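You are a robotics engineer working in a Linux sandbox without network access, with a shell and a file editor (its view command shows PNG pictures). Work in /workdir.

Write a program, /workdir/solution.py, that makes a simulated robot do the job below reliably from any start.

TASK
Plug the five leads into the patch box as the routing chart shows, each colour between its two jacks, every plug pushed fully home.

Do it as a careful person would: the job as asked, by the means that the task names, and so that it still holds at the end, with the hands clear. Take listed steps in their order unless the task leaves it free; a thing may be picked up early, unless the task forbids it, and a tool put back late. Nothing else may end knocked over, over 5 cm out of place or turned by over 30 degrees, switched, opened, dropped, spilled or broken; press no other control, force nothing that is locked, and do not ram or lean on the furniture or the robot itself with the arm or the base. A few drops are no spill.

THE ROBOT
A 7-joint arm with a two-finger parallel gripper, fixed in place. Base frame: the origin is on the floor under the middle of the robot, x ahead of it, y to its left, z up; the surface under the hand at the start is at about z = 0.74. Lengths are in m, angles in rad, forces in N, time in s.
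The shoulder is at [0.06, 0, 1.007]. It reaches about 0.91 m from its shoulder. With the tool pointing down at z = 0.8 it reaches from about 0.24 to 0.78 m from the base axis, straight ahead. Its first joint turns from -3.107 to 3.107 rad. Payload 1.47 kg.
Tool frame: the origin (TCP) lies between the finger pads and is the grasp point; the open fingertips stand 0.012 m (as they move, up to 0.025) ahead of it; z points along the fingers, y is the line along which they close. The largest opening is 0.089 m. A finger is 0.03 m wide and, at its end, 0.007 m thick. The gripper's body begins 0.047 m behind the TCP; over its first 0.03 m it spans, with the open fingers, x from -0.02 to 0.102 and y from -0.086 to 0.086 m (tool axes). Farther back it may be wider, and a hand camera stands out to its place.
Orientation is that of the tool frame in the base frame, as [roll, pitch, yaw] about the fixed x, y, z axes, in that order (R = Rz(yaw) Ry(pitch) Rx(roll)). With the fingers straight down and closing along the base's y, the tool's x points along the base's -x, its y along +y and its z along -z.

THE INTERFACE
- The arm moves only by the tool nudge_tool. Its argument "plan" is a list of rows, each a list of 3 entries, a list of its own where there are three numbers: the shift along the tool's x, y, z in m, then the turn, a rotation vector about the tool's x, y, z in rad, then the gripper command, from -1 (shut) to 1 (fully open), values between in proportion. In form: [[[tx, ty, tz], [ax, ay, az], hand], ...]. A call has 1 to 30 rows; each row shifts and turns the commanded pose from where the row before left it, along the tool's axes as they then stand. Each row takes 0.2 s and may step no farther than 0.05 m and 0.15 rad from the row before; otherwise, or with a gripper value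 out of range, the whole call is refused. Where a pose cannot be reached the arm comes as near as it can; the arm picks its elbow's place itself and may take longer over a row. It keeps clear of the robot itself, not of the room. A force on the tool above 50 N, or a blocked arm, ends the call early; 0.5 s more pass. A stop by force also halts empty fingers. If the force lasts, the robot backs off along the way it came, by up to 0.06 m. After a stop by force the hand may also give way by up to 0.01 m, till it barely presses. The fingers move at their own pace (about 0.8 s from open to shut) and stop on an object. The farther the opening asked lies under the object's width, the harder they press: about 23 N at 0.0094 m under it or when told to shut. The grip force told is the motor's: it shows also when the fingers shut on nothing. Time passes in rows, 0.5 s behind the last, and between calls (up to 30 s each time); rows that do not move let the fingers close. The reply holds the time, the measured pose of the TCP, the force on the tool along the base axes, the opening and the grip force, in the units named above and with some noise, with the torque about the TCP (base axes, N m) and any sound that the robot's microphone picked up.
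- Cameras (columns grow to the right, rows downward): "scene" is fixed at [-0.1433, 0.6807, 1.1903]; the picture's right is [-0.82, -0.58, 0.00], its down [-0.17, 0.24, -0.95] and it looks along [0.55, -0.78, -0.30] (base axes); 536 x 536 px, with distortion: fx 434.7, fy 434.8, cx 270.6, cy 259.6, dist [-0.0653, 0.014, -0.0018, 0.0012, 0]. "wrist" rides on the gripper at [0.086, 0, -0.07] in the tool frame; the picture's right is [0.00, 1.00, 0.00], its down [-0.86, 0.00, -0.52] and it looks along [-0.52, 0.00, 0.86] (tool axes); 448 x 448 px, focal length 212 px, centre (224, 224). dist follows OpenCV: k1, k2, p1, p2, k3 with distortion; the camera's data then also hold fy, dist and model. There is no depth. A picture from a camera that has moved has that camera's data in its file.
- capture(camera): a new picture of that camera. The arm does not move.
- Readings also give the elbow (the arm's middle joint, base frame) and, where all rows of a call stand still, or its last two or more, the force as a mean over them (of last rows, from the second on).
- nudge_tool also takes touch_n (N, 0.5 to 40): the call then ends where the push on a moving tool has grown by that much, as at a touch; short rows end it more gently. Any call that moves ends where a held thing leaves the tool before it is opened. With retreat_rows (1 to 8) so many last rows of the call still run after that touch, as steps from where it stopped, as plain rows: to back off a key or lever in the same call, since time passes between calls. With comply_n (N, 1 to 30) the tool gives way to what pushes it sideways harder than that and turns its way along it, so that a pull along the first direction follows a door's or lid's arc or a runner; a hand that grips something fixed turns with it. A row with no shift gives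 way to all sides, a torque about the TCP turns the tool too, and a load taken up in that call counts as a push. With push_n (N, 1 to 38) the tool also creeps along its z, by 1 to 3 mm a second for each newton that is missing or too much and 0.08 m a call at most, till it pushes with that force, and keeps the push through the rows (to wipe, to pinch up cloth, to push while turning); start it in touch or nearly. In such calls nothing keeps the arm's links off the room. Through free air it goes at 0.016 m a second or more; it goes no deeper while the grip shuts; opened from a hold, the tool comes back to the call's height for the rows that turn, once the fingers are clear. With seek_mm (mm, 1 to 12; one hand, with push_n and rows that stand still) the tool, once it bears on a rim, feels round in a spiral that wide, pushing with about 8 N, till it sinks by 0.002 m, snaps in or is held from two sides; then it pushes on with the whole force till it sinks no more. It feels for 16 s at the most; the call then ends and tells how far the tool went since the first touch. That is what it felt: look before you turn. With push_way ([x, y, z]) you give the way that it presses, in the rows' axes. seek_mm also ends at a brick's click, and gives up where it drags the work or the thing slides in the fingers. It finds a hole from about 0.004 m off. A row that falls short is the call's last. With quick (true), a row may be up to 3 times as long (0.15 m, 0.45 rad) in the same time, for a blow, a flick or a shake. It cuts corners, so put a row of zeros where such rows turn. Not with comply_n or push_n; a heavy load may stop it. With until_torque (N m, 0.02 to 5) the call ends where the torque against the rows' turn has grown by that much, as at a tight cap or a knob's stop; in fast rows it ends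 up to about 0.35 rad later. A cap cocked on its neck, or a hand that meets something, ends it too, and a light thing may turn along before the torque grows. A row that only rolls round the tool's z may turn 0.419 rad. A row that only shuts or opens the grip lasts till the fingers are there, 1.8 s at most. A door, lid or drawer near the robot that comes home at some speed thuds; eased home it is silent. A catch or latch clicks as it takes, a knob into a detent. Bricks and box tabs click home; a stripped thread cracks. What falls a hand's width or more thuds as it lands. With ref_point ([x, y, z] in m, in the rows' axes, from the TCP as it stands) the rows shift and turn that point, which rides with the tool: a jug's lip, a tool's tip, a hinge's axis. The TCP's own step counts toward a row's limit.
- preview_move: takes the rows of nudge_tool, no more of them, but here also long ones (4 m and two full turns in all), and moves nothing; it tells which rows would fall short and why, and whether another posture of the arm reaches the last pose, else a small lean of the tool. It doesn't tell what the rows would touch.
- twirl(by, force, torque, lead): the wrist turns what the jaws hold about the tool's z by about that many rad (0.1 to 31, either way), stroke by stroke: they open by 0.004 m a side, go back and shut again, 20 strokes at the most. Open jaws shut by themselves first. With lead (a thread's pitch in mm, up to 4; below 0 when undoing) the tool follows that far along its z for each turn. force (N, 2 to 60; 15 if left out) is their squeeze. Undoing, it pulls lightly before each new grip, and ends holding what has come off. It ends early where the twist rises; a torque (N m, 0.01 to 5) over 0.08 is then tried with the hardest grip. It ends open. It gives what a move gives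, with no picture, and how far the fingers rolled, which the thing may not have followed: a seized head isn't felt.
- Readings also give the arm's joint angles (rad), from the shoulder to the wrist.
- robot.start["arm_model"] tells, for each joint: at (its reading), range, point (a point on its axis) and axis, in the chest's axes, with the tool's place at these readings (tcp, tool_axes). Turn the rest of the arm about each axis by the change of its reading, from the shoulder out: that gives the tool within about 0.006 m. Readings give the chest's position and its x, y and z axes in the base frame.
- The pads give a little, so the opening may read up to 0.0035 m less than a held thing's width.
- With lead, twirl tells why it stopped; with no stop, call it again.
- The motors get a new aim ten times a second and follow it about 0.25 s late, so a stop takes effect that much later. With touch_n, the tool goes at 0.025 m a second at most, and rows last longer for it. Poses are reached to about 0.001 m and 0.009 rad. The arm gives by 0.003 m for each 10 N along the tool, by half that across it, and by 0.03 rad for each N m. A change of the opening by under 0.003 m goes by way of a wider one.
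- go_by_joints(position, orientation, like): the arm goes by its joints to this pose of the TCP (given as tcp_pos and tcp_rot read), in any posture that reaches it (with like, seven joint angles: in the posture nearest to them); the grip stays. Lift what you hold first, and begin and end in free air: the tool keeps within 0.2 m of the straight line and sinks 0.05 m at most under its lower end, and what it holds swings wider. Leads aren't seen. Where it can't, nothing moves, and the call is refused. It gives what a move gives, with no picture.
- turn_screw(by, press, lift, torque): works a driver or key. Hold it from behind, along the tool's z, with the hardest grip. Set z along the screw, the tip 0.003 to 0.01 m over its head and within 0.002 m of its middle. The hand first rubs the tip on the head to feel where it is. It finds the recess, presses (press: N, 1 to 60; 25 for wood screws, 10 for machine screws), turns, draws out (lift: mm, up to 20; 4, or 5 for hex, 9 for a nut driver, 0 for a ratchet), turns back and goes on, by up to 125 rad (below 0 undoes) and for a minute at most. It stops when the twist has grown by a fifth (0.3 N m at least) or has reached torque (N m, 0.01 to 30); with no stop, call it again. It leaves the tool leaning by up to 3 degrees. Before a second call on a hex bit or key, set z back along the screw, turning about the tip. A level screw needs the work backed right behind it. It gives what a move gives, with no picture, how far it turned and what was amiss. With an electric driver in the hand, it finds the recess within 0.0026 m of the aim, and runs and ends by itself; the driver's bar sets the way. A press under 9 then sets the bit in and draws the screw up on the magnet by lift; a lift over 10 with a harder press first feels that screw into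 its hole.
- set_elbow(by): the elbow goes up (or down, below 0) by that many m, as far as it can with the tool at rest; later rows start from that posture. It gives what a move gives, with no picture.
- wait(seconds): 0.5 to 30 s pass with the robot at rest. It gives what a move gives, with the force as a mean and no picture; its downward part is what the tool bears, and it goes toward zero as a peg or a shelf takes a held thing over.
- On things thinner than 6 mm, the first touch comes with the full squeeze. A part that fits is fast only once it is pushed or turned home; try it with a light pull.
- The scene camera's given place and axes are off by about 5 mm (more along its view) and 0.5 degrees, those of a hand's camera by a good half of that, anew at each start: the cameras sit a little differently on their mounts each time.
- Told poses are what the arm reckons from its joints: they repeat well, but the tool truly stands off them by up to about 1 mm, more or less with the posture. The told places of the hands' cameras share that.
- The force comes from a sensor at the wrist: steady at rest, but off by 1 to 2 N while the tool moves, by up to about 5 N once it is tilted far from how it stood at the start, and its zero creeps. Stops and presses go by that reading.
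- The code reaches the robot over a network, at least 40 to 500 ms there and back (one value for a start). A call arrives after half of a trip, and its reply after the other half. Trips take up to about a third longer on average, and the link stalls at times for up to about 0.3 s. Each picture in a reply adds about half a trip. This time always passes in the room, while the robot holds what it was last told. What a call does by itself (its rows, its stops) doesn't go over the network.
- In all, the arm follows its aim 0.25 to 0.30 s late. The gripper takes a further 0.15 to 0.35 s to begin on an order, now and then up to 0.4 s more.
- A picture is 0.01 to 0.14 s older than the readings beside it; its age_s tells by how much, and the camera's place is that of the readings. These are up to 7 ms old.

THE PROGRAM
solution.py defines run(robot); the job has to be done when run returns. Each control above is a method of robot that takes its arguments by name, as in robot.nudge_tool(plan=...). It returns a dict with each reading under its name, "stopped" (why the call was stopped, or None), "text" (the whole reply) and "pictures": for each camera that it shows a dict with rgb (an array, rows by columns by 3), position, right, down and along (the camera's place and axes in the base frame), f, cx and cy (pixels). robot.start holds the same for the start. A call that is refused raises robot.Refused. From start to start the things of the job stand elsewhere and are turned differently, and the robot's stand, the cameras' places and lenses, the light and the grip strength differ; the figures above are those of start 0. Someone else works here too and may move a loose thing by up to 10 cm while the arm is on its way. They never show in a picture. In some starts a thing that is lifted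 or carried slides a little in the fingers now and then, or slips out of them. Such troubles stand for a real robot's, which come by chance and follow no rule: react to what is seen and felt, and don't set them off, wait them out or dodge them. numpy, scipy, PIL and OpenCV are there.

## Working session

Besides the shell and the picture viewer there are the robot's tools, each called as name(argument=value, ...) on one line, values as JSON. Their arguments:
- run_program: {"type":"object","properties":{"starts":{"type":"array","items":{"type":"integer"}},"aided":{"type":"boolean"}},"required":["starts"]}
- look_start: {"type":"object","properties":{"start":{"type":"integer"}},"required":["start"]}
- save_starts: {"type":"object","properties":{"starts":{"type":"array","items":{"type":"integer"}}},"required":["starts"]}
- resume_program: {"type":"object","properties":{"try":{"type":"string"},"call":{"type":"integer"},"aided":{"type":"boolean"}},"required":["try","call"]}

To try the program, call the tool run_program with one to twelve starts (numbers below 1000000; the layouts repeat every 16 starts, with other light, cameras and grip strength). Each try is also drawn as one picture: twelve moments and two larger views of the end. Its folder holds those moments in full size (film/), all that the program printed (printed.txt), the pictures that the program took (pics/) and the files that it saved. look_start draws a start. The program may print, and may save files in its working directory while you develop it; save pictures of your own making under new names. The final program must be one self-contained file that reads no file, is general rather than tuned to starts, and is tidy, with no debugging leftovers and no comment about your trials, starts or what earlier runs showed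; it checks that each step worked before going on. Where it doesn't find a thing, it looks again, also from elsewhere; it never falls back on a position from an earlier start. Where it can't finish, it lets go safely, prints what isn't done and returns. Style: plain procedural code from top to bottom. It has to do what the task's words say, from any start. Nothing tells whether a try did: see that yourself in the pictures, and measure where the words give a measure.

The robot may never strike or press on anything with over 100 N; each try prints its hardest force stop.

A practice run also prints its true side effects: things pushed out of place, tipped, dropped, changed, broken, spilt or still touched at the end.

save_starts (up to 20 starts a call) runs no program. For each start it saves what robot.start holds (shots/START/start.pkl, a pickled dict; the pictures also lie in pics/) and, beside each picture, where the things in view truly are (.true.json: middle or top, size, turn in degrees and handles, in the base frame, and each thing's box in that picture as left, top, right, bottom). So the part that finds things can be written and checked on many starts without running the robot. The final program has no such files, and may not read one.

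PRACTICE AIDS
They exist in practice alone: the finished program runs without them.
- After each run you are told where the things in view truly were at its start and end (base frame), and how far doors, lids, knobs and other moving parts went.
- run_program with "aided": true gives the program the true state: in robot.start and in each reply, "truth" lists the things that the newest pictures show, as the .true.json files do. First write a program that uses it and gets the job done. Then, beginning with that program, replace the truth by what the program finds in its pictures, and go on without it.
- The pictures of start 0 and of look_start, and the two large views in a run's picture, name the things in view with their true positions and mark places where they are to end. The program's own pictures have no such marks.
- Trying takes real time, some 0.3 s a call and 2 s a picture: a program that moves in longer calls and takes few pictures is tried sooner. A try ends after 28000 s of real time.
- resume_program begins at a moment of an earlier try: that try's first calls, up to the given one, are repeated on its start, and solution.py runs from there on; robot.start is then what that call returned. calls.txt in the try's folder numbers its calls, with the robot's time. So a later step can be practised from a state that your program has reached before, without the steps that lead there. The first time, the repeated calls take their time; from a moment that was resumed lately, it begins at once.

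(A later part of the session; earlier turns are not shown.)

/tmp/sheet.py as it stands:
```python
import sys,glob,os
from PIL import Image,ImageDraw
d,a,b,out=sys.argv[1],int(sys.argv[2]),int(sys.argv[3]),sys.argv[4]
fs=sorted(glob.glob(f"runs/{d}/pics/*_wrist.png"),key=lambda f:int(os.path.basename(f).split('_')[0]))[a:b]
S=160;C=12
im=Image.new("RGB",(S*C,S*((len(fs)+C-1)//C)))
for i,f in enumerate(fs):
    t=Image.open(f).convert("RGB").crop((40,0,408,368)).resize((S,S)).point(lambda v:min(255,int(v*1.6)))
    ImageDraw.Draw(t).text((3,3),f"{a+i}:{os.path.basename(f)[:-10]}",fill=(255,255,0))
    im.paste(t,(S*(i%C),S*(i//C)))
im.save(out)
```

run_program(starts=[30000,31009,32002,33011,34004,35013,36006,37015,38008,39001,40010,41003], aided=false)

```text
start 30000: the program ran to its end; ended at 988 s after 391 calls; force stops 0; side effects: none; picture: runs/047_start30000/film.png
truly, at the start (base frame, m): blue lead middle [0.479, -0.317, 0.742]; blue plug middle [0.47, -0.171, 0.746], turned -6.0 degrees; blue plug middle [0.509, -0.179, 0.746], turned 174.0 degrees; orange lead middle [0.301, -0.177, 0.743]; orange plug middle [0.278, -0.046, 0.746], turned -158.0 degrees; orange plug middle [0.316, -0.033, 0.746], turned -148.0 degrees; green lead middle [0.586, -0.329, 0.745]; green plug middle [0.588, -0.188, 0.746], turned 177.0 degrees; green plug middle [0.633, -0.197, 0.746], turned 155.0 degrees; red lead middle [0.334, -0.296, 0.742]; red plug middle [0.322, -0.153, 0.747], turned -10.0 degrees; red plug middle [0.361, -0.155, 0.746], turned -157.0 degrees; yellow lead middle [0.41, -0.334, 0.742]; yellow plug middle [0.392, -0.191, 0.746], turned -169.0 degrees; yellow plug middle [0.432, -0.192, 0.746], turned -136.0 degrees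; patch box middle [0.499, 0.074, 0.792], turned -93.0 degrees
truly, at the end (base frame, m): blue lead middle [0.322, 0.136, 0.787]; blue plug middle [0.391, 0.128, 0.766], turned -96.0 degrees; blue plug middle [0.476, 0.219, 0.818], turned -93.0 degrees; orange lead middle [0.335, 0.259, 0.77]; orange plug middle [0.396, 0.224, 0.766], turned -93.0 degrees; orange plug middle [0.473, 0.172, 0.818], turned -101.0 degrees; green lead middle [0.325, 0.042, 0.775]; green plug middle [0.385, 0.032, 0.766], turned 88.0 degrees; green plug middle [0.471, 0.124, 0.818], turned -93.0 degrees; red lead middle [0.317, 0.095, 0.784]; red plug middle [0.393, 0.176, 0.766], turned -95.0 degrees; red plug middle [0.468, 0.076, 0.818], turned -107.0 degrees; yellow lead middle [0.348, -0.05, 0.766]; yellow plug middle [0.383, -0.016, 0.766], turned -93.0 degrees; yellow plug middle [0.46, -0.068, 0.818], turned 87.0 degrees; patch box middle [0.499, 0.074, 0.792], turned -93.0 degrees
All five leads are plugged in.

start 31009: the program ran to its end; ended at 1004 s after 382 calls; force stops 0; side effects: none; picture: runs/047_start31009/film.png
truly, at the start (base frame, m): blue lead middle [0.592, -0.313, 0.742]; blue plug middle [0.572, -0.171, 0.746], turned -10.0 degrees; blue plug middle [0.612, -0.171, 0.746], turned -5.0 degrees; orange lead middle [0.312, -0.335, 0.742]; orange plug middle [0.328, -0.193, 0.746], turned 170.0 degrees; orange plug middle [0.366, -0.203, 0.746], turned -166.0 degrees; green lead middle [0.693, -0.29, 0.742]; green plug middle [0.69, -0.147, 0.746], turned -14.0 degrees; green plug middle [0.73, -0.152, 0.746], turned -178.0 degrees; red lead middle [0.395, -0.335, 0.742]; red plug middle [0.417, -0.194, 0.746], turned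 -23.0 degrees; red plug middle [0.455, -0.205, 0.746], turned -171.0 degrees; yellow lead middle [0.525, -0.3, 0.742]; yellow plug middle [0.502, -0.159, 0.746], turned -174.0 degrees; yellow plug middle [0.542, -0.158, 0.746], turned -143.0 degrees; patch box middle [0.588, 0.154, 0.792], turned -83.0 degrees
truly, at the end (base frame, m): blue lead middle [0.391, 0.266, 0.775]; blue plug middle [0.539, 0.293, 0.818], turned 134.0 degrees; blue plug middle [0.472, 0.188, 0.766], turned -90.0 degrees; orange lead middle [0.382, 0.223, 0.771]; orange plug middle [0.459, 0.283, 0.766], turned 98.0 degrees; orange plug middle [0.545, 0.246, 0.818], turned -82.0 degrees; green lead middle [0.425, 0.085, 0.774]; green plug middle [0.484, 0.092, 0.766], turned 98.0 degrees; green plug middle [0.551, 0.198, 0.818], turned 97.0 degrees; red lead middle [0.408, 0.139, 0.776]; red plug middle [0.466, 0.235, 0.766], turned -83.0 degrees; red plug middle [0.557, 0.15, 0.818], turned -83.0 degrees; yellow lead middle [0.41, -0.016, 0.772]; yellow plug middle [0.49, 0.045, 0.766], turned 98.0 degrees; yellow plug middle [0.576, 0.008, 0.818], turned -81.0 degrees; patch box middle [0.588, 0.154, 0.792], turned -83.0 degrees
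All five leads are plugged in.

start 32002: the program ran to its end; ended at 865 s after 373 calls; force stops 0; side effects: none; picture: runs/047_start32002/film.png
truly, at the start (base frame, m): blue lead middle [0.545, -0.397, 0.742]; blue plug middle [0.524, -0.258, 0.746], turned -1.0 degrees; blue plug middle [0.564, -0.256, 0.746], turned 0.0 degrees; orange lead middle [0.31, -0.297, 0.742]; orange plug middle [0.295, -0.155, 0.746], turned -177.0 degrees; orange plug middle [0.336, -0.156, 0.746], turned -147.0 degrees; green lead middle [0.672, -0.375, 0.742]; green plug middle [0.681, -0.231, 0.746], turned -19.0 degrees; green plug middle [0.72, -0.239, 0.746], turned 177.0 degrees; red lead middle [0.396, -0.373, 0.742]; red plug middle [0.374, -0.231, 0.746], turned -5.0 degrees; red plug middle [0.414, -0.23, 0.746], turned -153.0 degrees; yellow lead middle [0.483, -0.395, 0.742]; yellow plug middle [0.45, -0.255, 0.746], turned -166.0 degrees; yellow plug middle [0.49, -0.252, 0.746], turned -118.0 degrees
truly, at the end (base frame, m): blue lead middle [0.338, 0.115, 0.774]; blue plug middle [0.421, 0.074, 0.766], turned -84.0 degrees; blue plug middle [0.489, 0.18, 0.818], turned -82.0 degrees; orange lead middle [0.368, 0.195, 0.784]; orange plug middle [0.409, 0.169, 0.766], turned 108.0 degrees; orange plug middle [0.495, 0.132, 0.818], turned 101.0 degrees; green lead middle [0.363, -0.018, 0.776]; green plug middle [0.434, -0.021, 0.766], turned 97.0 degrees; green plug middle [0.501, 0.084, 0.818], turned -83.0 degrees; red lead middle [0.363, 0.113, 0.774]; red plug middle [0.415, 0.122, 0.766], turned -82.0 degrees; red plug middle [0.507, 0.037, 0.818], turned 91.0 degrees; yellow lead middle [0.361, -0.133, 0.769]; yellow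 plug middle [0.44, -0.069, 0.766], turned -86.0 degrees; yellow plug middle [0.525, -0.106, 0.818], turned -76.0 degrees; patch box middle [0.538, 0.041, 0.792], turned -83.0 degrees
All five leads are plugged in.

start 33011: the program ran to its end; ended at 1181 s after 459 calls; force stops 0; side effects: none; picture: runs/047_start33011/film.png
truly, at the start (base frame, m): blue lead middle [0.503, -0.25, 0.742]; blue plug middle [0.474, -0.109, 0.746], turned -5.0 degrees; blue plug middle [0.514, -0.107, 0.746], turned -3.0 degrees; orange lead middle [0.236, -0.296, 0.742]; orange plug middle [0.235, -0.152, 0.746], turned 174.0 degrees; orange plug middle [0.275, -0.158, 0.746], turned -25.0 degrees; green lead middle [0.64, -0.279, 0.742]; green plug middle [0.589, -0.145, 0.746], turned 6.0 degrees; green plug middle [0.628, -0.136, 0.746], turned -158.0 degrees; red lead middle [0.25, -0.184, 0.747]; red plug middle [0.265, -0.047, 0.746], turned 179.0 degrees; red plug middle [0.308, -0.053, 0.746], turned 154.0 degrees; yellow lead middle [0.394, -0.248, 0.742]; yellow plug middle [0.393, -0.105, 0.746], turned 178.0 degrees; yellow plug middle [0.433, -0.11, 0.746], turned -152.0 degrees; patch box middle [0.473, 0.145, 0.792], turned -97.0 degrees
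truly, at the end (base frame, m): blue lead middle [0.308, 0.302, 0.772]; blue plug middle [0.369, 0.207, 0.766], turned -99.0 degrees; blue plug middle [0.461, 0.292, 0.818], turned -100.0 degrees; orange lead middle [0.305, 0.282, 0.78]; orange plug middle [0.381, 0.302, 0.766], turned 85.0 degrees; orange plug middle [0.455, 0.244, 0.818], turned 83.0 degrees; green lead middle [0.291, 0.128, 0.776]; green plug middle [0.357, 0.111, 0.766], turned 83.0 degrees; green plug middle [0.449, 0.197, 0.818], turned -97.0 degrees; red lead middle [0.301, 0.245, 0.775]; red plug middle [0.375, 0.254, 0.766], turned 81.0 degrees; red plug middle [0.443, 0.149, 0.818], turned 84.0 degrees; yellow lead middle [0.328, 0.064, 0.789]; yellow plug middle [0.351, 0.064, 0.766], turned 82.0 degrees; yellow plug middle [0.425, 0.006, 0.818], turned 82.0 degrees; patch box middle [0.473, 0.145, 0.792], turned -97.0 degrees
All five leads are plugged in.

start 34004: the program ran to its end; ended at 938 s after 380 calls; force stops 0; side effects: none; picture: runs/047_start34004/film.png
truly, at the start (base frame, m): blue lead middle [0.475, -0.242, 0.742]; blue plug middle [0.473, -0.099, 0.746], turned -16.0 degrees; blue plug middle [0.513, -0.104, 0.746], turned -14.0 degrees; orange lead middle [0.223, -0.15, 0.742]; orange plug middle [0.245, -0.008, 0.746], turned 168.0 degrees; orange plug middle [0.284, -0.02, 0.746], turned -162.0 degrees; green lead middle [0.563, -0.305, 0.742]; green plug middle [0.552, -0.165, 0.746], turned -11.0 degrees; green plug middle [0.592, -0.171, 0.746], turned 176.0 degrees; red lead middle [0.342, -0.261, 0.742]; red plug middle [0.315, -0.12, 0.746], turned -8.0 degrees; red plug middle [0.355, -0.118, 0.746], turned -151.0 degrees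; yellow lead middle [0.399, -0.252, 0.742]; yellow plug middle [0.389, -0.109, 0.746], turned -179.0 degrees; yellow plug middle [0.429, -0.112, 0.746], turned -169.0 degrees
truly, at the end (base frame, m): blue lead middle [0.324, 0.234, 0.778]; blue plug middle [0.389, 0.232, 0.766], turned -94.0 degrees; blue plug middle [0.471, 0.326, 0.818], turned -90.0 degrees; orange lead middle [0.327, 0.254, 0.765]; orange plug middle [0.47, 0.278, 0.818], turned 103.0 degrees; orange plug middle [0.391, 0.328, 0.766], turned -109.0 degrees; green lead middle [0.308, 0.227, 0.774]; green plug middle [0.387, 0.136, 0.766], turned -91.0 degrees; green plug middle [0.469, 0.23, 0.818], turned -91.0 degrees; red lead middle [0.321, 0.193, 0.771]; red plug middle [0.39, 0.28, 0.766], turned -93.0 degrees; red plug middle [0.468, 0.182, 0.818], turned -94.0 degrees; yellow lead middle [0.332, 0.047, 0.774]; yellow plug middle [0.386, 0.088, 0.766], turned -93.0 degrees; yellow plug middle [0.465, 0.038, 0.818], turned -91.0 degrees; patch box middle [0.499, 0.181, 0.792], turned -91.0 degrees
All five leads are plugged in.

start 35013: the program ran to its end; ended at 989 s after 412 calls; force stops 0; side effects: none; picture: runs/047_start35013/film.png
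truly, at the start (base frame, m): blue lead middle [0.531, -0.371, 0.742]; blue plug middle [0.519, -0.228, 0.746], turned -13.0 degrees; blue plug middle [0.559, -0.23, 0.746], turned -12.0 degrees; orange lead middle [0.301, -0.294, 0.742]; orange plug middle [0.275, -0.153, 0.746], turned -173.0 degrees; orange plug middle [0.315, -0.151, 0.746], turned -143.0 degrees; green lead middle [0.762, -0.339, 0.742]; green plug middle [0.709, -0.206, 0.746], turned 7.0 degrees; green plug middle [0.747, -0.197, 0.746], turned -157.0 degrees; red lead middle [0.369, -0.346, 0.742]; red plug middle [0.356, -0.203, 0.746], turned -10.0 degrees; red plug middle [0.396, -0.205, 0.746], turned -154.0 degrees; yellow lead middle [0.461, -0.405, 0.743]; yellow plug middle [0.441, -0.265, 0.746], turned 174.0 degrees; yellow plug middle [0.481, -0.271, 0.746], turned 178.0 degrees; patch box middle [0.488, 0.055, 0.792], turned -79.0 degrees
truly, at the end (base frame, m): blue lead middle [0.281, 0.152, 0.772]; blue plug middle [0.37, 0.08, 0.766], turned 109.0 degrees; blue plug middle [0.43, 0.19, 0.818], turned -79.0 degrees; orange lead middle [0.297, 0.198, 0.763]; orange plug middle [0.351, 0.174, 0.766], turned 111.0 degrees; orange plug middle [0.439, 0.143, 0.818], turned -77.0 degrees; green lead middle [0.302, 0.06, 0.771]; green plug middle [0.389, -0.014, 0.766], turned 102.0 degrees; green plug middle [0.449, 0.096, 0.818], turned -79.0 degrees; red lead middle [0.308, 0.116, 0.773]; red plug middle [0.361, 0.127, 0.766], turned 102.0 degrees; red plug middle [0.458, 0.049, 0.818], turned 98.0 degrees; yellow lead middle [0.327, -0.121, 0.774]; yellow plug middle [0.398, -0.061, 0.766], turned 102.0 degrees; yellow plug middle [0.486, -0.093, 0.818], turned -78.0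 degrees; patch box middle [0.488, 0.055, 0.792], turned -79.0 degrees
All five leads are plugged in.

start 36006: the program ran to its end; ended at 1011 s after 399 calls; force stops 0; side effects: none; picture: runs/047_start36006/film.png
truly, at the start (base frame, m): blue lead middle [0.558, -0.281, 0.742]; blue plug middle [0.524, -0.141, 0.746], turned -3.0 degrees; blue plug middle [0.563, -0.137, 0.746], turned 0.0 degrees; orange lead middle [0.344, -0.191, 0.744]; orange plug middle [0.282, -0.065, 0.746], turned -153.0 degrees; orange plug middle [0.319, -0.048, 0.746], turned -153.0 degrees; green lead middle [0.646, -0.29, 0.742]; green plug middle [0.652, -0.147, 0.746], turned -17.0 degrees; green plug middle [0.691, -0.154, 0.746], turned 179.0 degrees; red lead middle [0.389, -0.278, 0.742]; red plug middle [0.372, -0.135, 0.746], turned -8.0 degrees; red plug middle [0.412, -0.136, 0.746], turned -140.0 degrees; yellow lead middle [0.459, -0.275, 0.742]; yellow plug middle [0.442, -0.133, 0.746], turned -172.0 degrees; yellow plug middle [0.482, -0.134, 0.746], turned -139.0 degrees
truly, at the end (base frame, m): blue lead middle [0.354, 0.155, 0.797]; blue plug middle [0.404, 0.171, 0.766], turned 122.0 degrees; blue plug middle [0.475, 0.273, 0.818], turned -85.0 degrees; orange lead middle [0.325, 0.281, 0.769]; orange plug middle [0.479, 0.226, 0.818], turned 96.0 degrees; orange plug middle [0.396, 0.266, 0.766], turned 101.0 degrees; green lead middle [0.352, 0.073, 0.782]; green plug middle [0.413, 0.075, 0.766], turned 168.0 degrees; green plug middle [0.484, 0.178, 0.818], turned -85.0 degrees; red lead middle [0.325, 0.141, 0.781]; red plug middle [0.4, 0.218, 0.766], turned -93.0 degrees; red plug middle [0.488, 0.13, 0.818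], turned 97.0 degrees; yellow lead middle [0.334, -0.031, 0.769]; yellow plug middle [0.417, 0.027, 0.766], turned -103.0 degrees; yellow plug middle [0.501, -0.013, 0.818], turned -85.0 degrees; patch box middle [0.519, 0.133, 0.792], turned -85.0 degrees
All five leads are plugged in.

start 37015: the program ran to its end; ended at 1009 s after 376 calls; force stops 0; side effects: none; picture: runs/047_start37015/film.png
truly, at the start (base frame, m): blue lead middle [0.502, -0.392, 0.742]; blue plug middle [0.472, -0.251, 0.746], turned -5.0 degrees; blue plug middle [0.512, -0.249, 0.746], turned -15.0 degrees; orange lead middle [0.258, -0.342, 0.742]; orange plug middle [0.242, -0.2, 0.746], turned -177.0 degrees; orange plug middle [0.282, -0.201, 0.746], turned -146.0 degrees; green lead middle [0.599, -0.305, 0.742]; green plug middle [0.604, -0.162, 0.746], turned -17.0 degrees; green plug middle [0.643, -0.169, 0.746], turned 179.0 degrees; red lead middle [0.337, -0.377, 0.742]; red plug middle [0.321, -0.235, 0.746], turned -8.0 degrees; red plug middle [0.361, -0.236, 0.746], turned -156.0 degrees; yellow lead middle [0.41, -0.374, 0.742]; yellow plug middle [0.398, -0.231, 0.746], turned -178.0 degrees; yellow plug middle [0.438, -0.233, 0.746], turned -148.0 degrees; patch box middle [0.445, 0.072, 0.792], turned -81.0 degrees
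truly, at the end (base frame, m): blue lead middle [0.286, 0.084, 0.775]; blue plug middle [0.328, 0.101, 0.766], turned 116.0 degrees; blue plug middle [0.392, 0.209, 0.818], turned -80.0 degrees; orange lead middle [0.27, 0.231, 0.763]; orange plug middle [0.313, 0.196, 0.766], turned 103.0 degrees; orange plug middle [0.399, 0.161, 0.818], turned -77.0 degrees; green lead middle [0.289, -0.003, 0.782]; green plug middle [0.343, 0.006, 0.766], turned 101.0 degrees; green plug middle [0.407, 0.114, 0.818], turned -81.0 degrees; red lead middle [0.265, 0.137, 0.772]; red plug middle [0.32, 0.149, 0.766], turned 99.0 degrees; red plug middle [0.415, 0.067, 0.818], turned 95.0 degrees; yellow lead middle [0.273, -0.105, 0.77]; yellow plug middle [0.351, -0.041, 0.766], turned -83.0 degrees; yellow plug middle [0.438, -0.076, 0.818], turned -81.0 degrees; patch box middle [0.445, 0.071, 0.792], turned -81.0 degrees
All five leads are plugged in.

start 38008: the program ran to its end; ended at 998 s after 387 calls; force stops 0; side effects: none; picture: runs/047_start38008/film.png
truly, at the start (base frame, m): blue lead middle [0.496, -0.472, 0.742]; blue plug middle [0.472, -0.33, 0.746], turned -7.0 degrees; blue plug middle [0.512, -0.329, 0.746], turned -4.0 degrees; orange lead middle [0.221, -0.48, 0.742]; orange plug middle [0.216, -0.337, 0.746], turned 179.0 degrees; orange plug middle [0.255, -0.341, 0.746], turned -151.0 degrees; green lead middle [0.621, -0.435, 0.742]; green plug middle [0.643, -0.293, 0.746], turned -24.0 degrees; green plug middle [0.682, -0.305, 0.746], turned 172.0 degrees; red lead middle [0.34, -0.498, 0.742]; red plug middle [0.317, -0.356, 0.746], turned -5.0 degrees; red plug middle [0.357, -0.358, 0.746], turned -174.0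 degrees; yellow lead middle [0.418, -0.463, 0.742]; yellow plug middle [0.398, -0.321, 0.746], turned -175.0 degrees; yellow plug middle [0.438, -0.321, 0.746], turned -80.0 degrees
truly, at the end (base frame, m): blue lead middle [0.3, 0.051, 0.771]; blue plug middle [0.35, 0.029, 0.766], turned 70.0 degrees; blue plug middle [0.462, 0.085, 0.818], turned -113.0 degrees; orange lead middle [0.352, 0.157, 0.77]; orange plug middle [0.388, 0.117, 0.766], turned -115.0 degrees; orange plug middle [0.443, 0.042, 0.818], turned -116.0 degrees; green lead middle [0.276, 0.052, 0.765]; green plug middle [0.313, -0.059, 0.766], turned 68.0 degrees; green plug middle [0.424, -0.003, 0.818], turned -116.0 degrees; red lead middle [0.324, 0.098, 0.775]; red plug middle [0.369, 0.073, 0.766], turned 66.0 degrees; red plug middle [0.405, -0.047, 0.818], turned -110.0 degrees; yellow lead middle [0.239, -0.138, 0.771]; yellow plug middle [0.294, -0.104, 0.766], turned 69.0 degrees; yellow plug middle [0.349, -0.179, 0.818], turned -114.0 degrees; patch box middle [0.434, -0.059, 0.792], turned -113.0 degrees
All five leads are plugged in.

start 39001: the program ran to its end; ended at 988 s after 391 calls; force stops 0; side effects: none; picture: runs/047_start39001/film.png
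truly, at the start (base frame, m): blue lead middle [0.483, -0.322, 0.742]; blue plug middle [0.469, -0.179, 0.746], turned -10.0 degrees; blue plug middle [0.509, -0.18, 0.746], turned -8.0 degrees; orange lead middle [0.259, -0.191, 0.744]; orange plug middle [0.229, -0.052, 0.746], turned -176.0 degrees; orange plug middle [0.269, -0.051, 0.746], turned -111.0 degrees; green lead middle [0.552, -0.344, 0.742]; green plug middle [0.556, -0.2, 0.746], turned -17.0 degrees; green plug middle [0.596, -0.207, 0.746], turned -180.0 degrees; red lead middle [0.25, -0.302, 0.742]; red plug middle [0.236, -0.159, 0.746], turned -13.0 degrees; red plug middle [0.276, -0.16, 0.747], turned -179.0 degrees; yellow lead middle [0.383, -0.308, 0.742]; yellow plug middle [0.348, -0.169, 0.746], turned -169.0 degrees; yellow plug middle [0.388, -0.165, 0.746], turned -139.0 degrees; patch box middle [0.459, 0.105, 0.792], turned -103.0 degrees
truly, at the end (base frame, m): blue lead middle [0.305, 0.194, 0.775]; blue plug middle [0.362, 0.177, 0.766], turned -116.0 degrees; blue plug middle [0.461, 0.252, 0.818], turned -103.0 degrees; orange lead middle [0.285, 0.241, 0.782]; orange plug middle [0.45, 0.206, 0.818], turned 77.0 degrees; orange plug middle [0.383, 0.27, 0.766], turned 101.0 degrees; green lead middle [0.277, 0.107, 0.776]; green plug middle [0.34, 0.083, 0.766], turned -129.0 degrees; green plug middle [0.44, 0.159, 0.818], turned -103.0 degrees; red lead middle [0.349, 0.172, 0.79]; red plug middle [0.373, 0.224, 0.766], turned 109.0 degrees; red plug middle [0.429, 0.112, 0.818], turned -103.0 degrees; yellow lead middle [0.309, 0.042, 0.793]; yellow plug middle [0.329, 0.037, 0.766], turned -75.0 degrees; yellow plug middle [0.396, -0.028, 0.818], turned 77.0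 degrees; patch box middle [0.459, 0.105, 0.792], turned -103.0 degrees
All five leads are plugged in.

start 40010: the program ran to its end; ended at 946 s after 381 calls; force stops 0; side effects: none; picture: runs/047_start40010/film.png
truly, at the start (base frame, m): blue lead middle [0.576, -0.324, 0.742]; blue plug middle [0.572, -0.18, 0.746], turned -15.0 degrees; blue plug middle [0.612, -0.185, 0.746], turned -12.0 degrees; orange lead middle [0.403, -0.195, 0.744]; orange plug middle [0.348, -0.075, 0.746], turned -143.0 degrees; orange plug middle [0.381, -0.053, 0.746], turned -143.0 degrees; green lead middle [0.75, -0.296, 0.742]; green plug middle [0.684, -0.169, 0.746], turned 13.0 degrees; red lead middle [0.441, -0.313, 0.742]; red plug middle [0.427, -0.17, 0.746], turned -5.0 degrees; red plug middle [0.467, -0.172, 0.746], turned -148.0 degrees; yellow lead middle [0.518, -0.313, 0.742]; yellow plug middle [0.498, -0.171, 0.746], turned -175.0 degrees; yellow plug middle [0.538, -0.171, 0.746], turned -80.0 degrees; patch box middle [0.586, 0.124, 0.792], turned -86.0 degrees
truly, at the end (base frame, m): blue lead middle [0.388, 0.221, 0.773]; blue plug middle [0.472, 0.164, 0.766], turned -89.0 degrees; blue plug middle [0.544, 0.265, 0.818], turned -87.0 degrees; orange lead middle [0.391, 0.275, 0.768]; orange plug middle [0.465, 0.26, 0.766], turned 93.0 degrees; orange plug middle [0.548, 0.218, 0.818], turned -89.0 degrees; green lead middle [0.419, 0.067, 0.783]; green plug middle [0.478, 0.068, 0.766], turned -87.0 degrees; green plug middle [0.551, 0.17, 0.818], turned -86.0 degrees; red lead middle [0.383, 0.156, 0.776]; red plug middle [0.468, 0.212, 0.766], turned -86.0 degrees; red plug middle [0.555, 0.122, 0.818],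 turned -86.0 degrees; yellow lead middle [0.397, -0.033, 0.772]; yellow plug middle [0.482, 0.02, 0.766], turned -87.0 degrees; yellow plug middle [0.565, -0.022, 0.818], turned -85.0 degrees; patch box middle [0.586, 0.124, 0.792], turned -86.0 degrees
All five leads are plugged in.

start 41003: the program ran to its end; ended at 992 s after 400 calls; force stops 0; side effects: none; picture: runs/047_start41003/film.png
truly, at the start (base frame, m): blue lead middle [0.594, -0.309, 0.743]; blue plug middle [0.556, -0.179, 0.746], turned -180.0 degrees; blue plug middle [0.616, -0.156, 0.747], turned 20.0 degrees; orange lead middle [0.349, -0.33, 0.742]; orange plug middle [0.327, -0.188, 0.746], turned -167.0 degrees; orange plug middle [0.367, -0.188, 0.746], turned -134.0 degrees; green lead middle [0.631, -0.22, 0.743]; green plug middle [0.688, -0.086, 0.746], turned 146.0 degrees; green plug middle [0.722, -0.11, 0.746], turned 152.0 degrees; red lead middle [0.279, -0.177, 0.734]; red plug middle [0.33, -0.044, 0.746], turned 149.0 degrees; red plug middle [0.364, -0.064, 0.746], turned 149.0 degrees; yellow lead middle [0.462, -0.271, 0.742]; yellow plug middle [0.425, -0.132, 0.746], turned -168.0 degrees; yellow plug middle [0.465, -0.128, 0.746], turned -138.0 degrees
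truly, at the end (base frame, m): blue lead middle [0.366, 0.172, 0.772]; blue plug middle [0.424, 0.166, 0.766], turned 88.0 degrees; blue plug middle [0.507, 0.259, 0.818], turned -91.0 degrees; orange lead middle [0.345, 0.199, 0.763]; orange plug middle [0.427, 0.261, 0.766], turned 90.0 degrees; orange plug middle [0.505, 0.211, 0.818], turned -92.0 degrees; green lead middle [0.342, 0.156, 0.769]; green plug middle [0.504, 0.164, 0.818], turned 86.0 degrees; green plug middle [0.422, 0.07, 0.766], turned -91.0 degrees; red lead middle [0.376, 0.208, 0.778]; red plug middle [0.426, 0.213, 0.766], turned 89.0 degrees; red plug middle [0.503, 0.116, 0.818], turned 90.0 degrees; yellow lead middle [0.333, -0.028, 0.769]; yellow plug middle [0.421, 0.022, 0.766], turned 91.0 degrees; yellow plug middle [0.5, -0.028, 0.818], turned -91.0 degrees; patch box middle [0.534, 0.115, 0.792], turned -91.0 degrees
All five leads are plugged in.
```

run_program(starts=[42012,43005,44014,45007,46012,47005,48014,49007], aided=false)

```text
start 42012: the program ran to its end; ended at 943 s after 384 calls; force stops 0; side effects: none; picture: runs/048_start42012/film.png
truly, at the start (base frame, m): blue lead middle [0.542, -0.288, 0.742]; blue plug middle [0.52, -0.146, 0.746], turned -7.0 degrees; blue plug middle [0.56, -0.146, 0.746], turned -5.0 degrees; orange lead middle [0.291, -0.214, 0.742]; orange plug middle [0.28, -0.071, 0.746], turned -178.0 degrees; orange plug middle [0.32, -0.074, 0.746], turned -148.0 degrees; green lead middle [0.723, -0.28, 0.742]; green plug middle [0.662, -0.15, 0.746], turned 10.0 degrees; green plug middle [0.7, -0.138, 0.746], turned -154.0 degrees; red lead middle [0.393, -0.248, 0.742]; red plug middle [0.369, -0.106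, 0.746], turned -6.0 degrees; red plug middle [0.409, -0.105, 0.746], turned -150.0 degrees; yellow lead middle [0.462, -0.242, 0.742]; yellow plug middle [0.442, -0.1, 0.746], turned -176.0 degrees; yellow plug middle [0.483, -0.1, 0.746], turned -145.0 degrees; patch box middle [0.507, 0.18, 0.792], turned -78.0 degrees
truly, at the end (base frame, m): blue lead middle [0.291, 0.268, 0.772]; blue plug middle [0.389, 0.203, 0.766], turned -70.0 degrees; blue plug middle [0.447, 0.314, 0.818], turned -78.0 degrees; orange lead middle [0.329, 0.211, 0.771]; orange plug middle [0.369, 0.298, 0.766], turned -88.0 degrees; orange plug middle [0.457, 0.267, 0.818], turned -78.0 degrees; green lead middle [0.35, 0.098, 0.776]; green plug middle [0.409, 0.11, 0.766], turned -91.0 degrees; green plug middle [0.467, 0.22, 0.818], turned 102.0 degrees; red lead middle [0.311, 0.155, 0.765]; red plug middle [0.379, 0.25, 0.766], turned -81.0 degrees; red plug middle [0.477, 0.173, 0.818], turned -113.0 degrees; yellow lead middle [0.372, 0.01, 0.776]; yellow plug middle [0.419, 0.063, 0.766], turned -80.0 degrees; yellow plug middle [0.507, 0.033, 0.818], turned -77.0 degrees; patch box middle [0.507, 0.18, 0.792], turned -78.0 degrees
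All five leads are plugged in.

start 43005: the program ran to its end; ended at 1005 s after 382 calls; force stops 0; side effects: none; picture: runs/048_start43005/film.png
truly, at the start (base frame, m): blue lead middle [0.491, -0.403, 0.742]; blue plug middle [0.471, -0.261, 0.746], turned -8.0 degrees; blue plug middle [0.511, -0.261, 0.746], turned -6.0 degrees; orange lead middle [0.292, -0.431, 0.744]; orange plug middle [0.222, -0.304, 0.746], turned -157.0 degrees; orange plug middle [0.258, -0.294, 0.746], turned -164.0 degrees; green lead middle [0.736, -0.388, 0.742]; green plug middle [0.648, -0.275, 0.746], turned 23.0 degrees; green plug middle [0.683, -0.255, 0.746], turned -141.0 degrees; red lead middle [0.301, -0.37, 0.747]; red plug middle [0.309, -0.232, 0.746], turned 178.0 degrees; red plug middle [0.345, -0.234, 0.746], turned 161.0 degrees; yellow lead middle [0.418, -0.413, 0.742]; yellow plug middle [0.398, -0.271, 0.746], turned -175.0 degrees; yellow plug middle [0.438, -0.271, 0.746], turned -80.0 degrees
truly, at the end (base frame, m): blue lead middle [0.269, 0.08, 0.771]; blue plug middle [0.405, 0.176, 0.818], turned 89.0 degrees; blue plug middle [0.325, 0.08, 0.766], turned 75.0 degrees; orange lead middle [0.276, 0.093, 0.768]; orange plug middle [0.325, 0.176, 0.766], turned 90.0 degrees; orange plug middle [0.405, 0.128, 0.818], turned 92.0 degrees; green lead middle [0.297, -0.022, 0.784]; green plug middle [0.325, -0.016, 0.766], turned 91.0 degrees; green plug middle [0.405, 0.08, 0.818], turned 90.0 degrees; red lead middle [0.285, 0.139, 0.773]; red plug middle [0.405, 0.032, 0.818], turned -93.0 degrees; red plug middle [0.325, 0.128, 0.766], turned 88.0 degrees; yellow lead middle [0.237, -0.104, 0.778]; yellow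 plug middle [0.325, -0.064, 0.766], turned 91.0 degrees; yellow plug middle [0.405, -0.112, 0.818], turned -90.0 degrees; patch box middle [0.436, 0.032, 0.792], turned -90.0 degrees
All five leads are plugged in.

start 44014: the program ran to its end; ended at 944 s after 383 calls; force stops 0; side effects: none; picture: runs/048_start44014/film.png
truly, at the start (base frame, m): blue lead middle [0.592, -0.282, 0.743]; blue plug middle [0.569, -0.139, 0.746], turned -177.0 degrees; blue plug middle [0.611, -0.139, 0.746], turned -173.0 degrees; orange lead middle [0.335, -0.256, 0.742]; orange plug middle [0.345, -0.113, 0.746], turned 173.0 degrees; orange plug middle [0.384, -0.122, 0.746], turned -157.0 degrees; green lead middle [0.647, -0.276, 0.744]; green plug middle [0.661, -0.134, 0.746], turned 173.0 degrees; green plug middle [0.698, -0.143, 0.746], turned 163.0 degrees; red lead middle [0.444, -0.263, 0.742]; red plug middle [0.424, -0.121, 0.746], turned -6.0 degrees; red plug middle [0.464, -0.121, 0.746], turned -144.0 degrees; yellow lead middle [0.518, -0.263, 0.742]; yellow plug middle [0.498, -0.121, 0.746], turned -175.0 degrees; yellow plug middle [0.538, -0.121, 0.746], turned -80.0 degrees
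truly, at the end (base frame, m): blue lead middle [0.377, 0.19, 0.779]; blue plug middle [0.49, 0.311, 0.818], turned 94.0 degrees; blue plug middle [0.419, 0.209, 0.766], turned 94.0 degrees; orange lead middle [0.346, 0.229, 0.763]; orange plug middle [0.495, 0.264, 0.818], turned 92.0 degrees; orange plug middle [0.411, 0.304, 0.766], turned -86.0 degrees; green lead middle [0.332, 0.165, 0.779]; green plug middle [0.499, 0.216, 0.818], turned 95.0 degrees; green plug middle [0.427, 0.113, 0.766], turned 93.0 degrees; red lead middle [0.363, 0.174, 0.776]; red plug middle [0.415, 0.257, 0.766], turned -89.0 degrees; red plug middle [0.503, 0.168, 0.818], turned -85.0 degrees; yellow lead middle [0.375, 0.04, 0.778]; yellow plug middle [0.432, 0.065, 0.766], turned -84.0 degrees; yellow plug middle [0.516, 0.025, 0.818], turned -85.0 degrees; patch box middle [0.534, 0.171, 0.792], turned -85.0 degrees
All five leads are plugged in.

start 45007: the program ran to its end; ended at 892 s after 374 calls; force stops 0; side effects: none; picture: runs/048_start45007/film.png
truly, at the start (base frame, m): blue lead middle [0.507, -0.293, 0.742]; blue plug middle [0.472, -0.153, 0.746], turned -2.0 degrees; blue plug middle [0.512, -0.149, 0.746], turned 1.0 degrees; orange lead middle [0.252, -0.23, 0.742]; orange plug middle [0.233, -0.088, 0.746], turned -176.0 degrees; orange plug middle [0.274, -0.089, 0.746], turned -145.0 degrees; green lead middle [0.602, -0.32, 0.742]; green plug middle [0.629, -0.179, 0.746], turned -26.0 degrees; green plug middle [0.667, -0.191, 0.746], turned 171.0 degrees; red lead middle [0.346, -0.319, 0.742]; red plug middle [0.31, -0.18, 0.746], turned 1.0 degrees; red plug middle [0.35, -0.176, 0.746], turned -147.0 degrees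; yellow lead middle [0.426, -0.3, 0.742]; yellow plug middle [0.391, -0.161, 0.746], turned -169.0 degrees; yellow plug middle [0.431, -0.157, 0.746], turned -138.0 degrees; patch box middle [0.486, 0.118, 0.792], turned -77.0 degrees
truly, at the end (base frame, m): blue lead middle [0.275, 0.199, 0.773]; blue plug middle [0.367, 0.14, 0.766], turned -79.0 degrees; blue plug middle [0.423, 0.251, 0.818], turned -78.0 degrees; orange lead middle [0.271, 0.215, 0.779]; orange plug middle [0.434, 0.205, 0.818], turned 103.0 degrees; orange plug middle [0.346, 0.233, 0.766], turned -78.0 degrees; green lead middle [0.316, 0.043, 0.778]; green plug middle [0.388, 0.046, 0.766], turned -78.0 degrees; green plug middle [0.445, 0.158, 0.818], turned -77.0 degrees; red lead middle [0.297, 0.179, 0.773]; red plug middle [0.356, 0.187, 0.766], turned -78.0 degrees; red plug middle [0.456, 0.111, 0.818], turned -72.0 degrees; yellow lead middle [0.326, -0.069, 0.772]; yellow plug middle [0.399, 0.0, 0.766], turned -79.0 degrees; yellow plug middle [0.488, -0.029, 0.818], turned -74.0 degrees; patch box middle [0.486, 0.118, 0.792], turned -77.0 degrees
All five leads are plugged in.

start 46012: the program ran to its end; ended at 1011 s after 376 calls; force stops 0; side effects: none; picture: runs/048_start46012/film.png
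truly, at the start (base frame, m): blue lead middle [0.542, -0.288, 0.742]; blue plug middle [0.52, -0.146, 0.746], turned -7.0 degrees; blue plug middle [0.56, -0.146, 0.746], turned -5.0 degrees; orange lead middle [0.291, -0.214, 0.742]; orange plug middle [0.28, -0.071, 0.746], turned -178.0 degrees; orange plug middle [0.32, -0.074, 0.746], turned -148.0 degrees; green lead middle [0.723, -0.28, 0.742]; green plug middle [0.662, -0.15, 0.746], turned 10.0 degrees; green plug middle [0.7, -0.138, 0.746], turned -154.0 degrees; red lead middle [0.393, -0.248, 0.742]; red plug middle [0.369, -0.106, 0.746], turned -6.0 degrees; red plug middle [0.409, -0.105, 0.746], turned -150.0 degrees; yellow lead middle [0.462, -0.242, 0.742]; yellow plug middle [0.442, -0.1, 0.746], turned -176.0 degrees; yellow plug middle [0.483, -0.1, 0.746], turned -145.0 degrees; patch box middle [0.507, 0.18, 0.792], turned -78.0 degrees
truly, at the end (base frame, m): blue lead middle [0.3, 0.275, 0.77]; blue plug middle [0.389, 0.204, 0.766], turned 104.0 degrees; blue plug middle [0.447, 0.314, 0.818], turned -80.0 degrees; orange lead middle [0.325, 0.206, 0.786]; orange plug middle [0.369, 0.297, 0.766], turned 105.0 degrees; orange plug middle [0.457, 0.267, 0.818], turned -78.0 degrees; green lead middle [0.348, 0.101, 0.784]; green plug middle [0.409, 0.11, 0.766], turned 106.0 degrees; green plug middle [0.467, 0.22, 0.818], turned -78.0 degrees; red lead middle [0.326, 0.15, 0.771]; red plug middle [0.379, 0.25, 0.766], turned 104.0 degrees; red plug middle [0.477, 0.173, 0.818], turned 104.0 degrees; yellow lead middle [0.375, 0.01, 0.774]; yellow plug middle [0.419, 0.063, 0.766], turned -83.0 degrees; yellow plug middle [0.507, 0.032, 0.818], turned -77.0 degrees; patch box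 middle [0.507, 0.18, 0.792], turned -78.0 degrees
All five leads are plugged in.

start 47005: the program ran to its end; ended at 945 s after 395 calls; force stops 0; side effects: none; picture: runs/048_start47005/film.png
truly, at the start (base frame, m): blue lead middle [0.491, -0.403, 0.742]; blue plug middle [0.471, -0.261, 0.746], turned -8.0 degrees; blue plug middle [0.511, -0.261, 0.746], turned -6.0 degrees; orange lead middle [0.291, -0.431, 0.744]; orange plug middle [0.222, -0.304, 0.746], turned -158.0 degrees; orange plug middle [0.258, -0.294, 0.746], turned -164.0 degrees; green lead middle [0.736, -0.388, 0.742]; green plug middle [0.648, -0.275, 0.746], turned 23.0 degrees; green plug middle [0.683, -0.255, 0.746], turned -141.0 degrees; red lead middle [0.301, -0.37, 0.747]; red plug middle [0.309, -0.232, 0.746], turned 178.0 degrees; red plug middle [0.345, -0.235, 0.746], turned 161.0 degrees; yellow lead middle [0.418, -0.413, 0.742]; yellow plug middle [0.398, -0.271, 0.746], turned -175.0 degrees; yellow plug middle [0.438, -0.271, 0.746], turned -80.0 degrees; patch box middle [0.436, 0.032, 0.792], turned -90.0 degrees
truly, at the end (base frame, m): blue lead middle [0.271, 0.078, 0.771]; blue plug middle [0.405, 0.176, 0.818], turned 89.0 degrees; blue plug middle [0.325, 0.08, 0.766], turned -87.0 degrees; orange lead middle [0.274, 0.092, 0.768]; orange plug middle [0.325, 0.176, 0.766], turned 91.0 degrees; orange plug middle [0.405, 0.128, 0.818], turned 94.0 degrees; green lead middle [0.297, -0.022, 0.783]; green plug middle [0.325, -0.016, 0.766], turned 95.0 degrees; green plug middle [0.405, 0.08, 0.818], turned 90.0 degrees; red lead middle [0.29, 0.14, 0.773]; red plug middle [0.405, 0.032, 0.818], turned -92.0 degrees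; red plug middle [0.325, 0.128, 0.766], turned 89.0 degrees; yellow lead middle [0.237, -0.108, 0.775]; yellow plug middle [0.325, -0.064, 0.766], turned -95.0 degrees; yellow plug middle [0.405, -0.112, 0.818], turned -90.0 degrees; patch box middle [0.436, 0.032, 0.792], turned -90.0 degrees
All five leads are plugged in.

start 48014: the program ran to its end; ended at 1028 s after 397 calls; force stops 0; side effects: none; picture: runs/048_start48014/film.png
truly, at the start (base frame, m): blue lead middle [0.592, -0.281, 0.743]; blue plug middle [0.57, -0.139, 0.746], turned -177.0 degrees; blue plug middle [0.611, -0.139, 0.746], turned -173.0 degrees; orange lead middle [0.335, -0.256, 0.742]; orange plug middle [0.345, -0.113, 0.746], turned 173.0 degrees; orange plug middle [0.384, -0.122, 0.746], turned -157.0 degrees; green lead middle [0.647, -0.276, 0.744]; green plug middle [0.661, -0.134, 0.746], turned 173.0 degrees; green plug middle [0.698, -0.142, 0.746], turned 164.0 degrees; red lead middle [0.444, -0.263, 0.742]; red plug middle [0.424, -0.121, 0.746], turned -6.0 degrees; red plug middle [0.464, -0.121, 0.746], turned -144.0 degrees; yellow lead middle [0.518, -0.263, 0.742]; yellow plug middle [0.498, -0.121, 0.746], turned -175.0 degrees; yellow plug middle [0.538, -0.121, 0.746], turned -80.0 degrees; patch box middle [0.534, 0.171, 0.792], turned -85.0 degrees
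truly, at the end (base frame, m): blue lead middle [0.341, 0.293, 0.771]; blue plug middle [0.49, 0.312, 0.818], turned -89.0 degrees; blue plug middle [0.419, 0.209, 0.766], turned -85.0 degrees; orange lead middle [0.335, 0.243, 0.77]; orange plug middle [0.411, 0.305, 0.766], turned 96.0 degrees; orange plug middle [0.495, 0.264, 0.818], turned -85.0 degrees; green lead middle [0.34, 0.193, 0.773]; green plug middle [0.499, 0.216, 0.818], turned 95.0 degrees; green plug middle [0.428, 0.113, 0.766], turned 94.0 degrees; red lead middle [0.353, 0.162, 0.774]; red plug middle [0.415, 0.257, 0.766], turned -87.0 degrees; red plug middle [0.503, 0.168, 0.818], turned -85.0 degrees; yellow lead middle [0.374, 0.039, 0.78]; yellow plug middle [0.432, 0.066, 0.766], turned -85.0 degrees; yellow plug middle [0.516, 0.025, 0.818], turned -86.0 degrees; patch box middle [0.534, 0.171, 0.792], turned -85.0 degrees
All five leads are plugged in.

start 49007: the program ran to its end; ended at 970 s after 377 calls; force stops 0; side effects: none; picture: runs/048_start49007/film.png
truly, at the start (base frame, m): blue lead middle [0.507, -0.293, 0.742]; blue plug middle [0.472, -0.153, 0.746], turned -2.0 degrees; blue plug middle [0.512, -0.149, 0.746], turned 1.0 degrees; orange lead middle [0.252, -0.23, 0.742]; orange plug middle [0.233, -0.088, 0.746], turned -176.0 degrees; orange plug middle [0.274, -0.089, 0.746], turned -145.0 degrees; green lead middle [0.602, -0.32, 0.742]; green plug middle [0.629, -0.179, 0.746], turned -26.0 degrees; green plug middle [0.667, -0.191, 0.746], turned 171.0 degrees; red lead middle [0.346, -0.319, 0.742]; red plug middle [0.31, -0.18, 0.746], turned 1.0 degrees; red plug middle [0.35, -0.176, 0.746], turned -147.0 degrees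; yellow lead middle [0.426, -0.3, 0.742]; yellow plug middle [0.391, -0.161, 0.746], turned -169.0 degrees; yellow plug middle [0.431, -0.157, 0.746], turned -138.0 degrees; patch box middle [0.486, 0.118, 0.792], turned -77.0 degrees
truly, at the end (base frame, m): blue lead middle [0.275, 0.2, 0.772]; blue plug middle [0.367, 0.14, 0.766], turned 104.0 degrees; blue plug middle [0.424, 0.251, 0.818], turned -78.0 degrees; orange lead middle [0.283, 0.218, 0.777]; orange plug middle [0.434, 0.205, 0.818], turned 103.0 degrees; orange plug middle [0.346, 0.233, 0.766], turned 104.0 degrees; green lead middle [0.319, 0.042, 0.775]; green plug middle [0.388, 0.046, 0.766], turned -82.0 degrees; green plug middle [0.445, 0.158, 0.818], turned -77.0 degrees; red lead middle [0.308, 0.187, 0.773]; red plug middle [0.356, 0.187, 0.766], turned 104.0 degrees; red plug middle [0.456, 0.111, 0.818], turned -75.0 degrees; yellow lead middle [0.327, -0.071, 0.771]; yellow plug middle [0.399, 0.0, 0.766], turned -78.0 degrees; yellow plug middle [0.488, -0.029, 0.818], turned -71.0 degrees; patch box middle [0.486, 0.118, 0.792], turned -77.0 degrees
All five leads are plugged in.
```

```bash
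cd /workdir && python3 /tmp/sheet.py 047_start33011 10 82 /tmp/s1.png; for d in runs/047_* runs/048_*; do echo $d $(wc -l < $d/calls.txt) $(ls $d/pics/*_wrist.png | wc -l); done
```

```text
runs/047_start30000 391 71
runs/047_start31009 382 71
runs/047_start32002 373 71
runs/047_start33011 459 83
runs/047_start34004 380 71
runs/047_start35013 412 85
runs/047_start36006 399 77
runs/047_start37015 376 71
runs/047_start38008 387 71
runs/047_start39001 391 73
runs/047_start40010 381 71
runs/047_start41003 400 71
runs/048_start42012 384 71
runs/048_start43005 382 71
runs/048_start44014 383 71
runs/048_start45007 374 71
runs/048_start46012 376 72
runs/048_start47005 395 72
runs/048_start48014 397 71
runs/048_start49007 377 73
```

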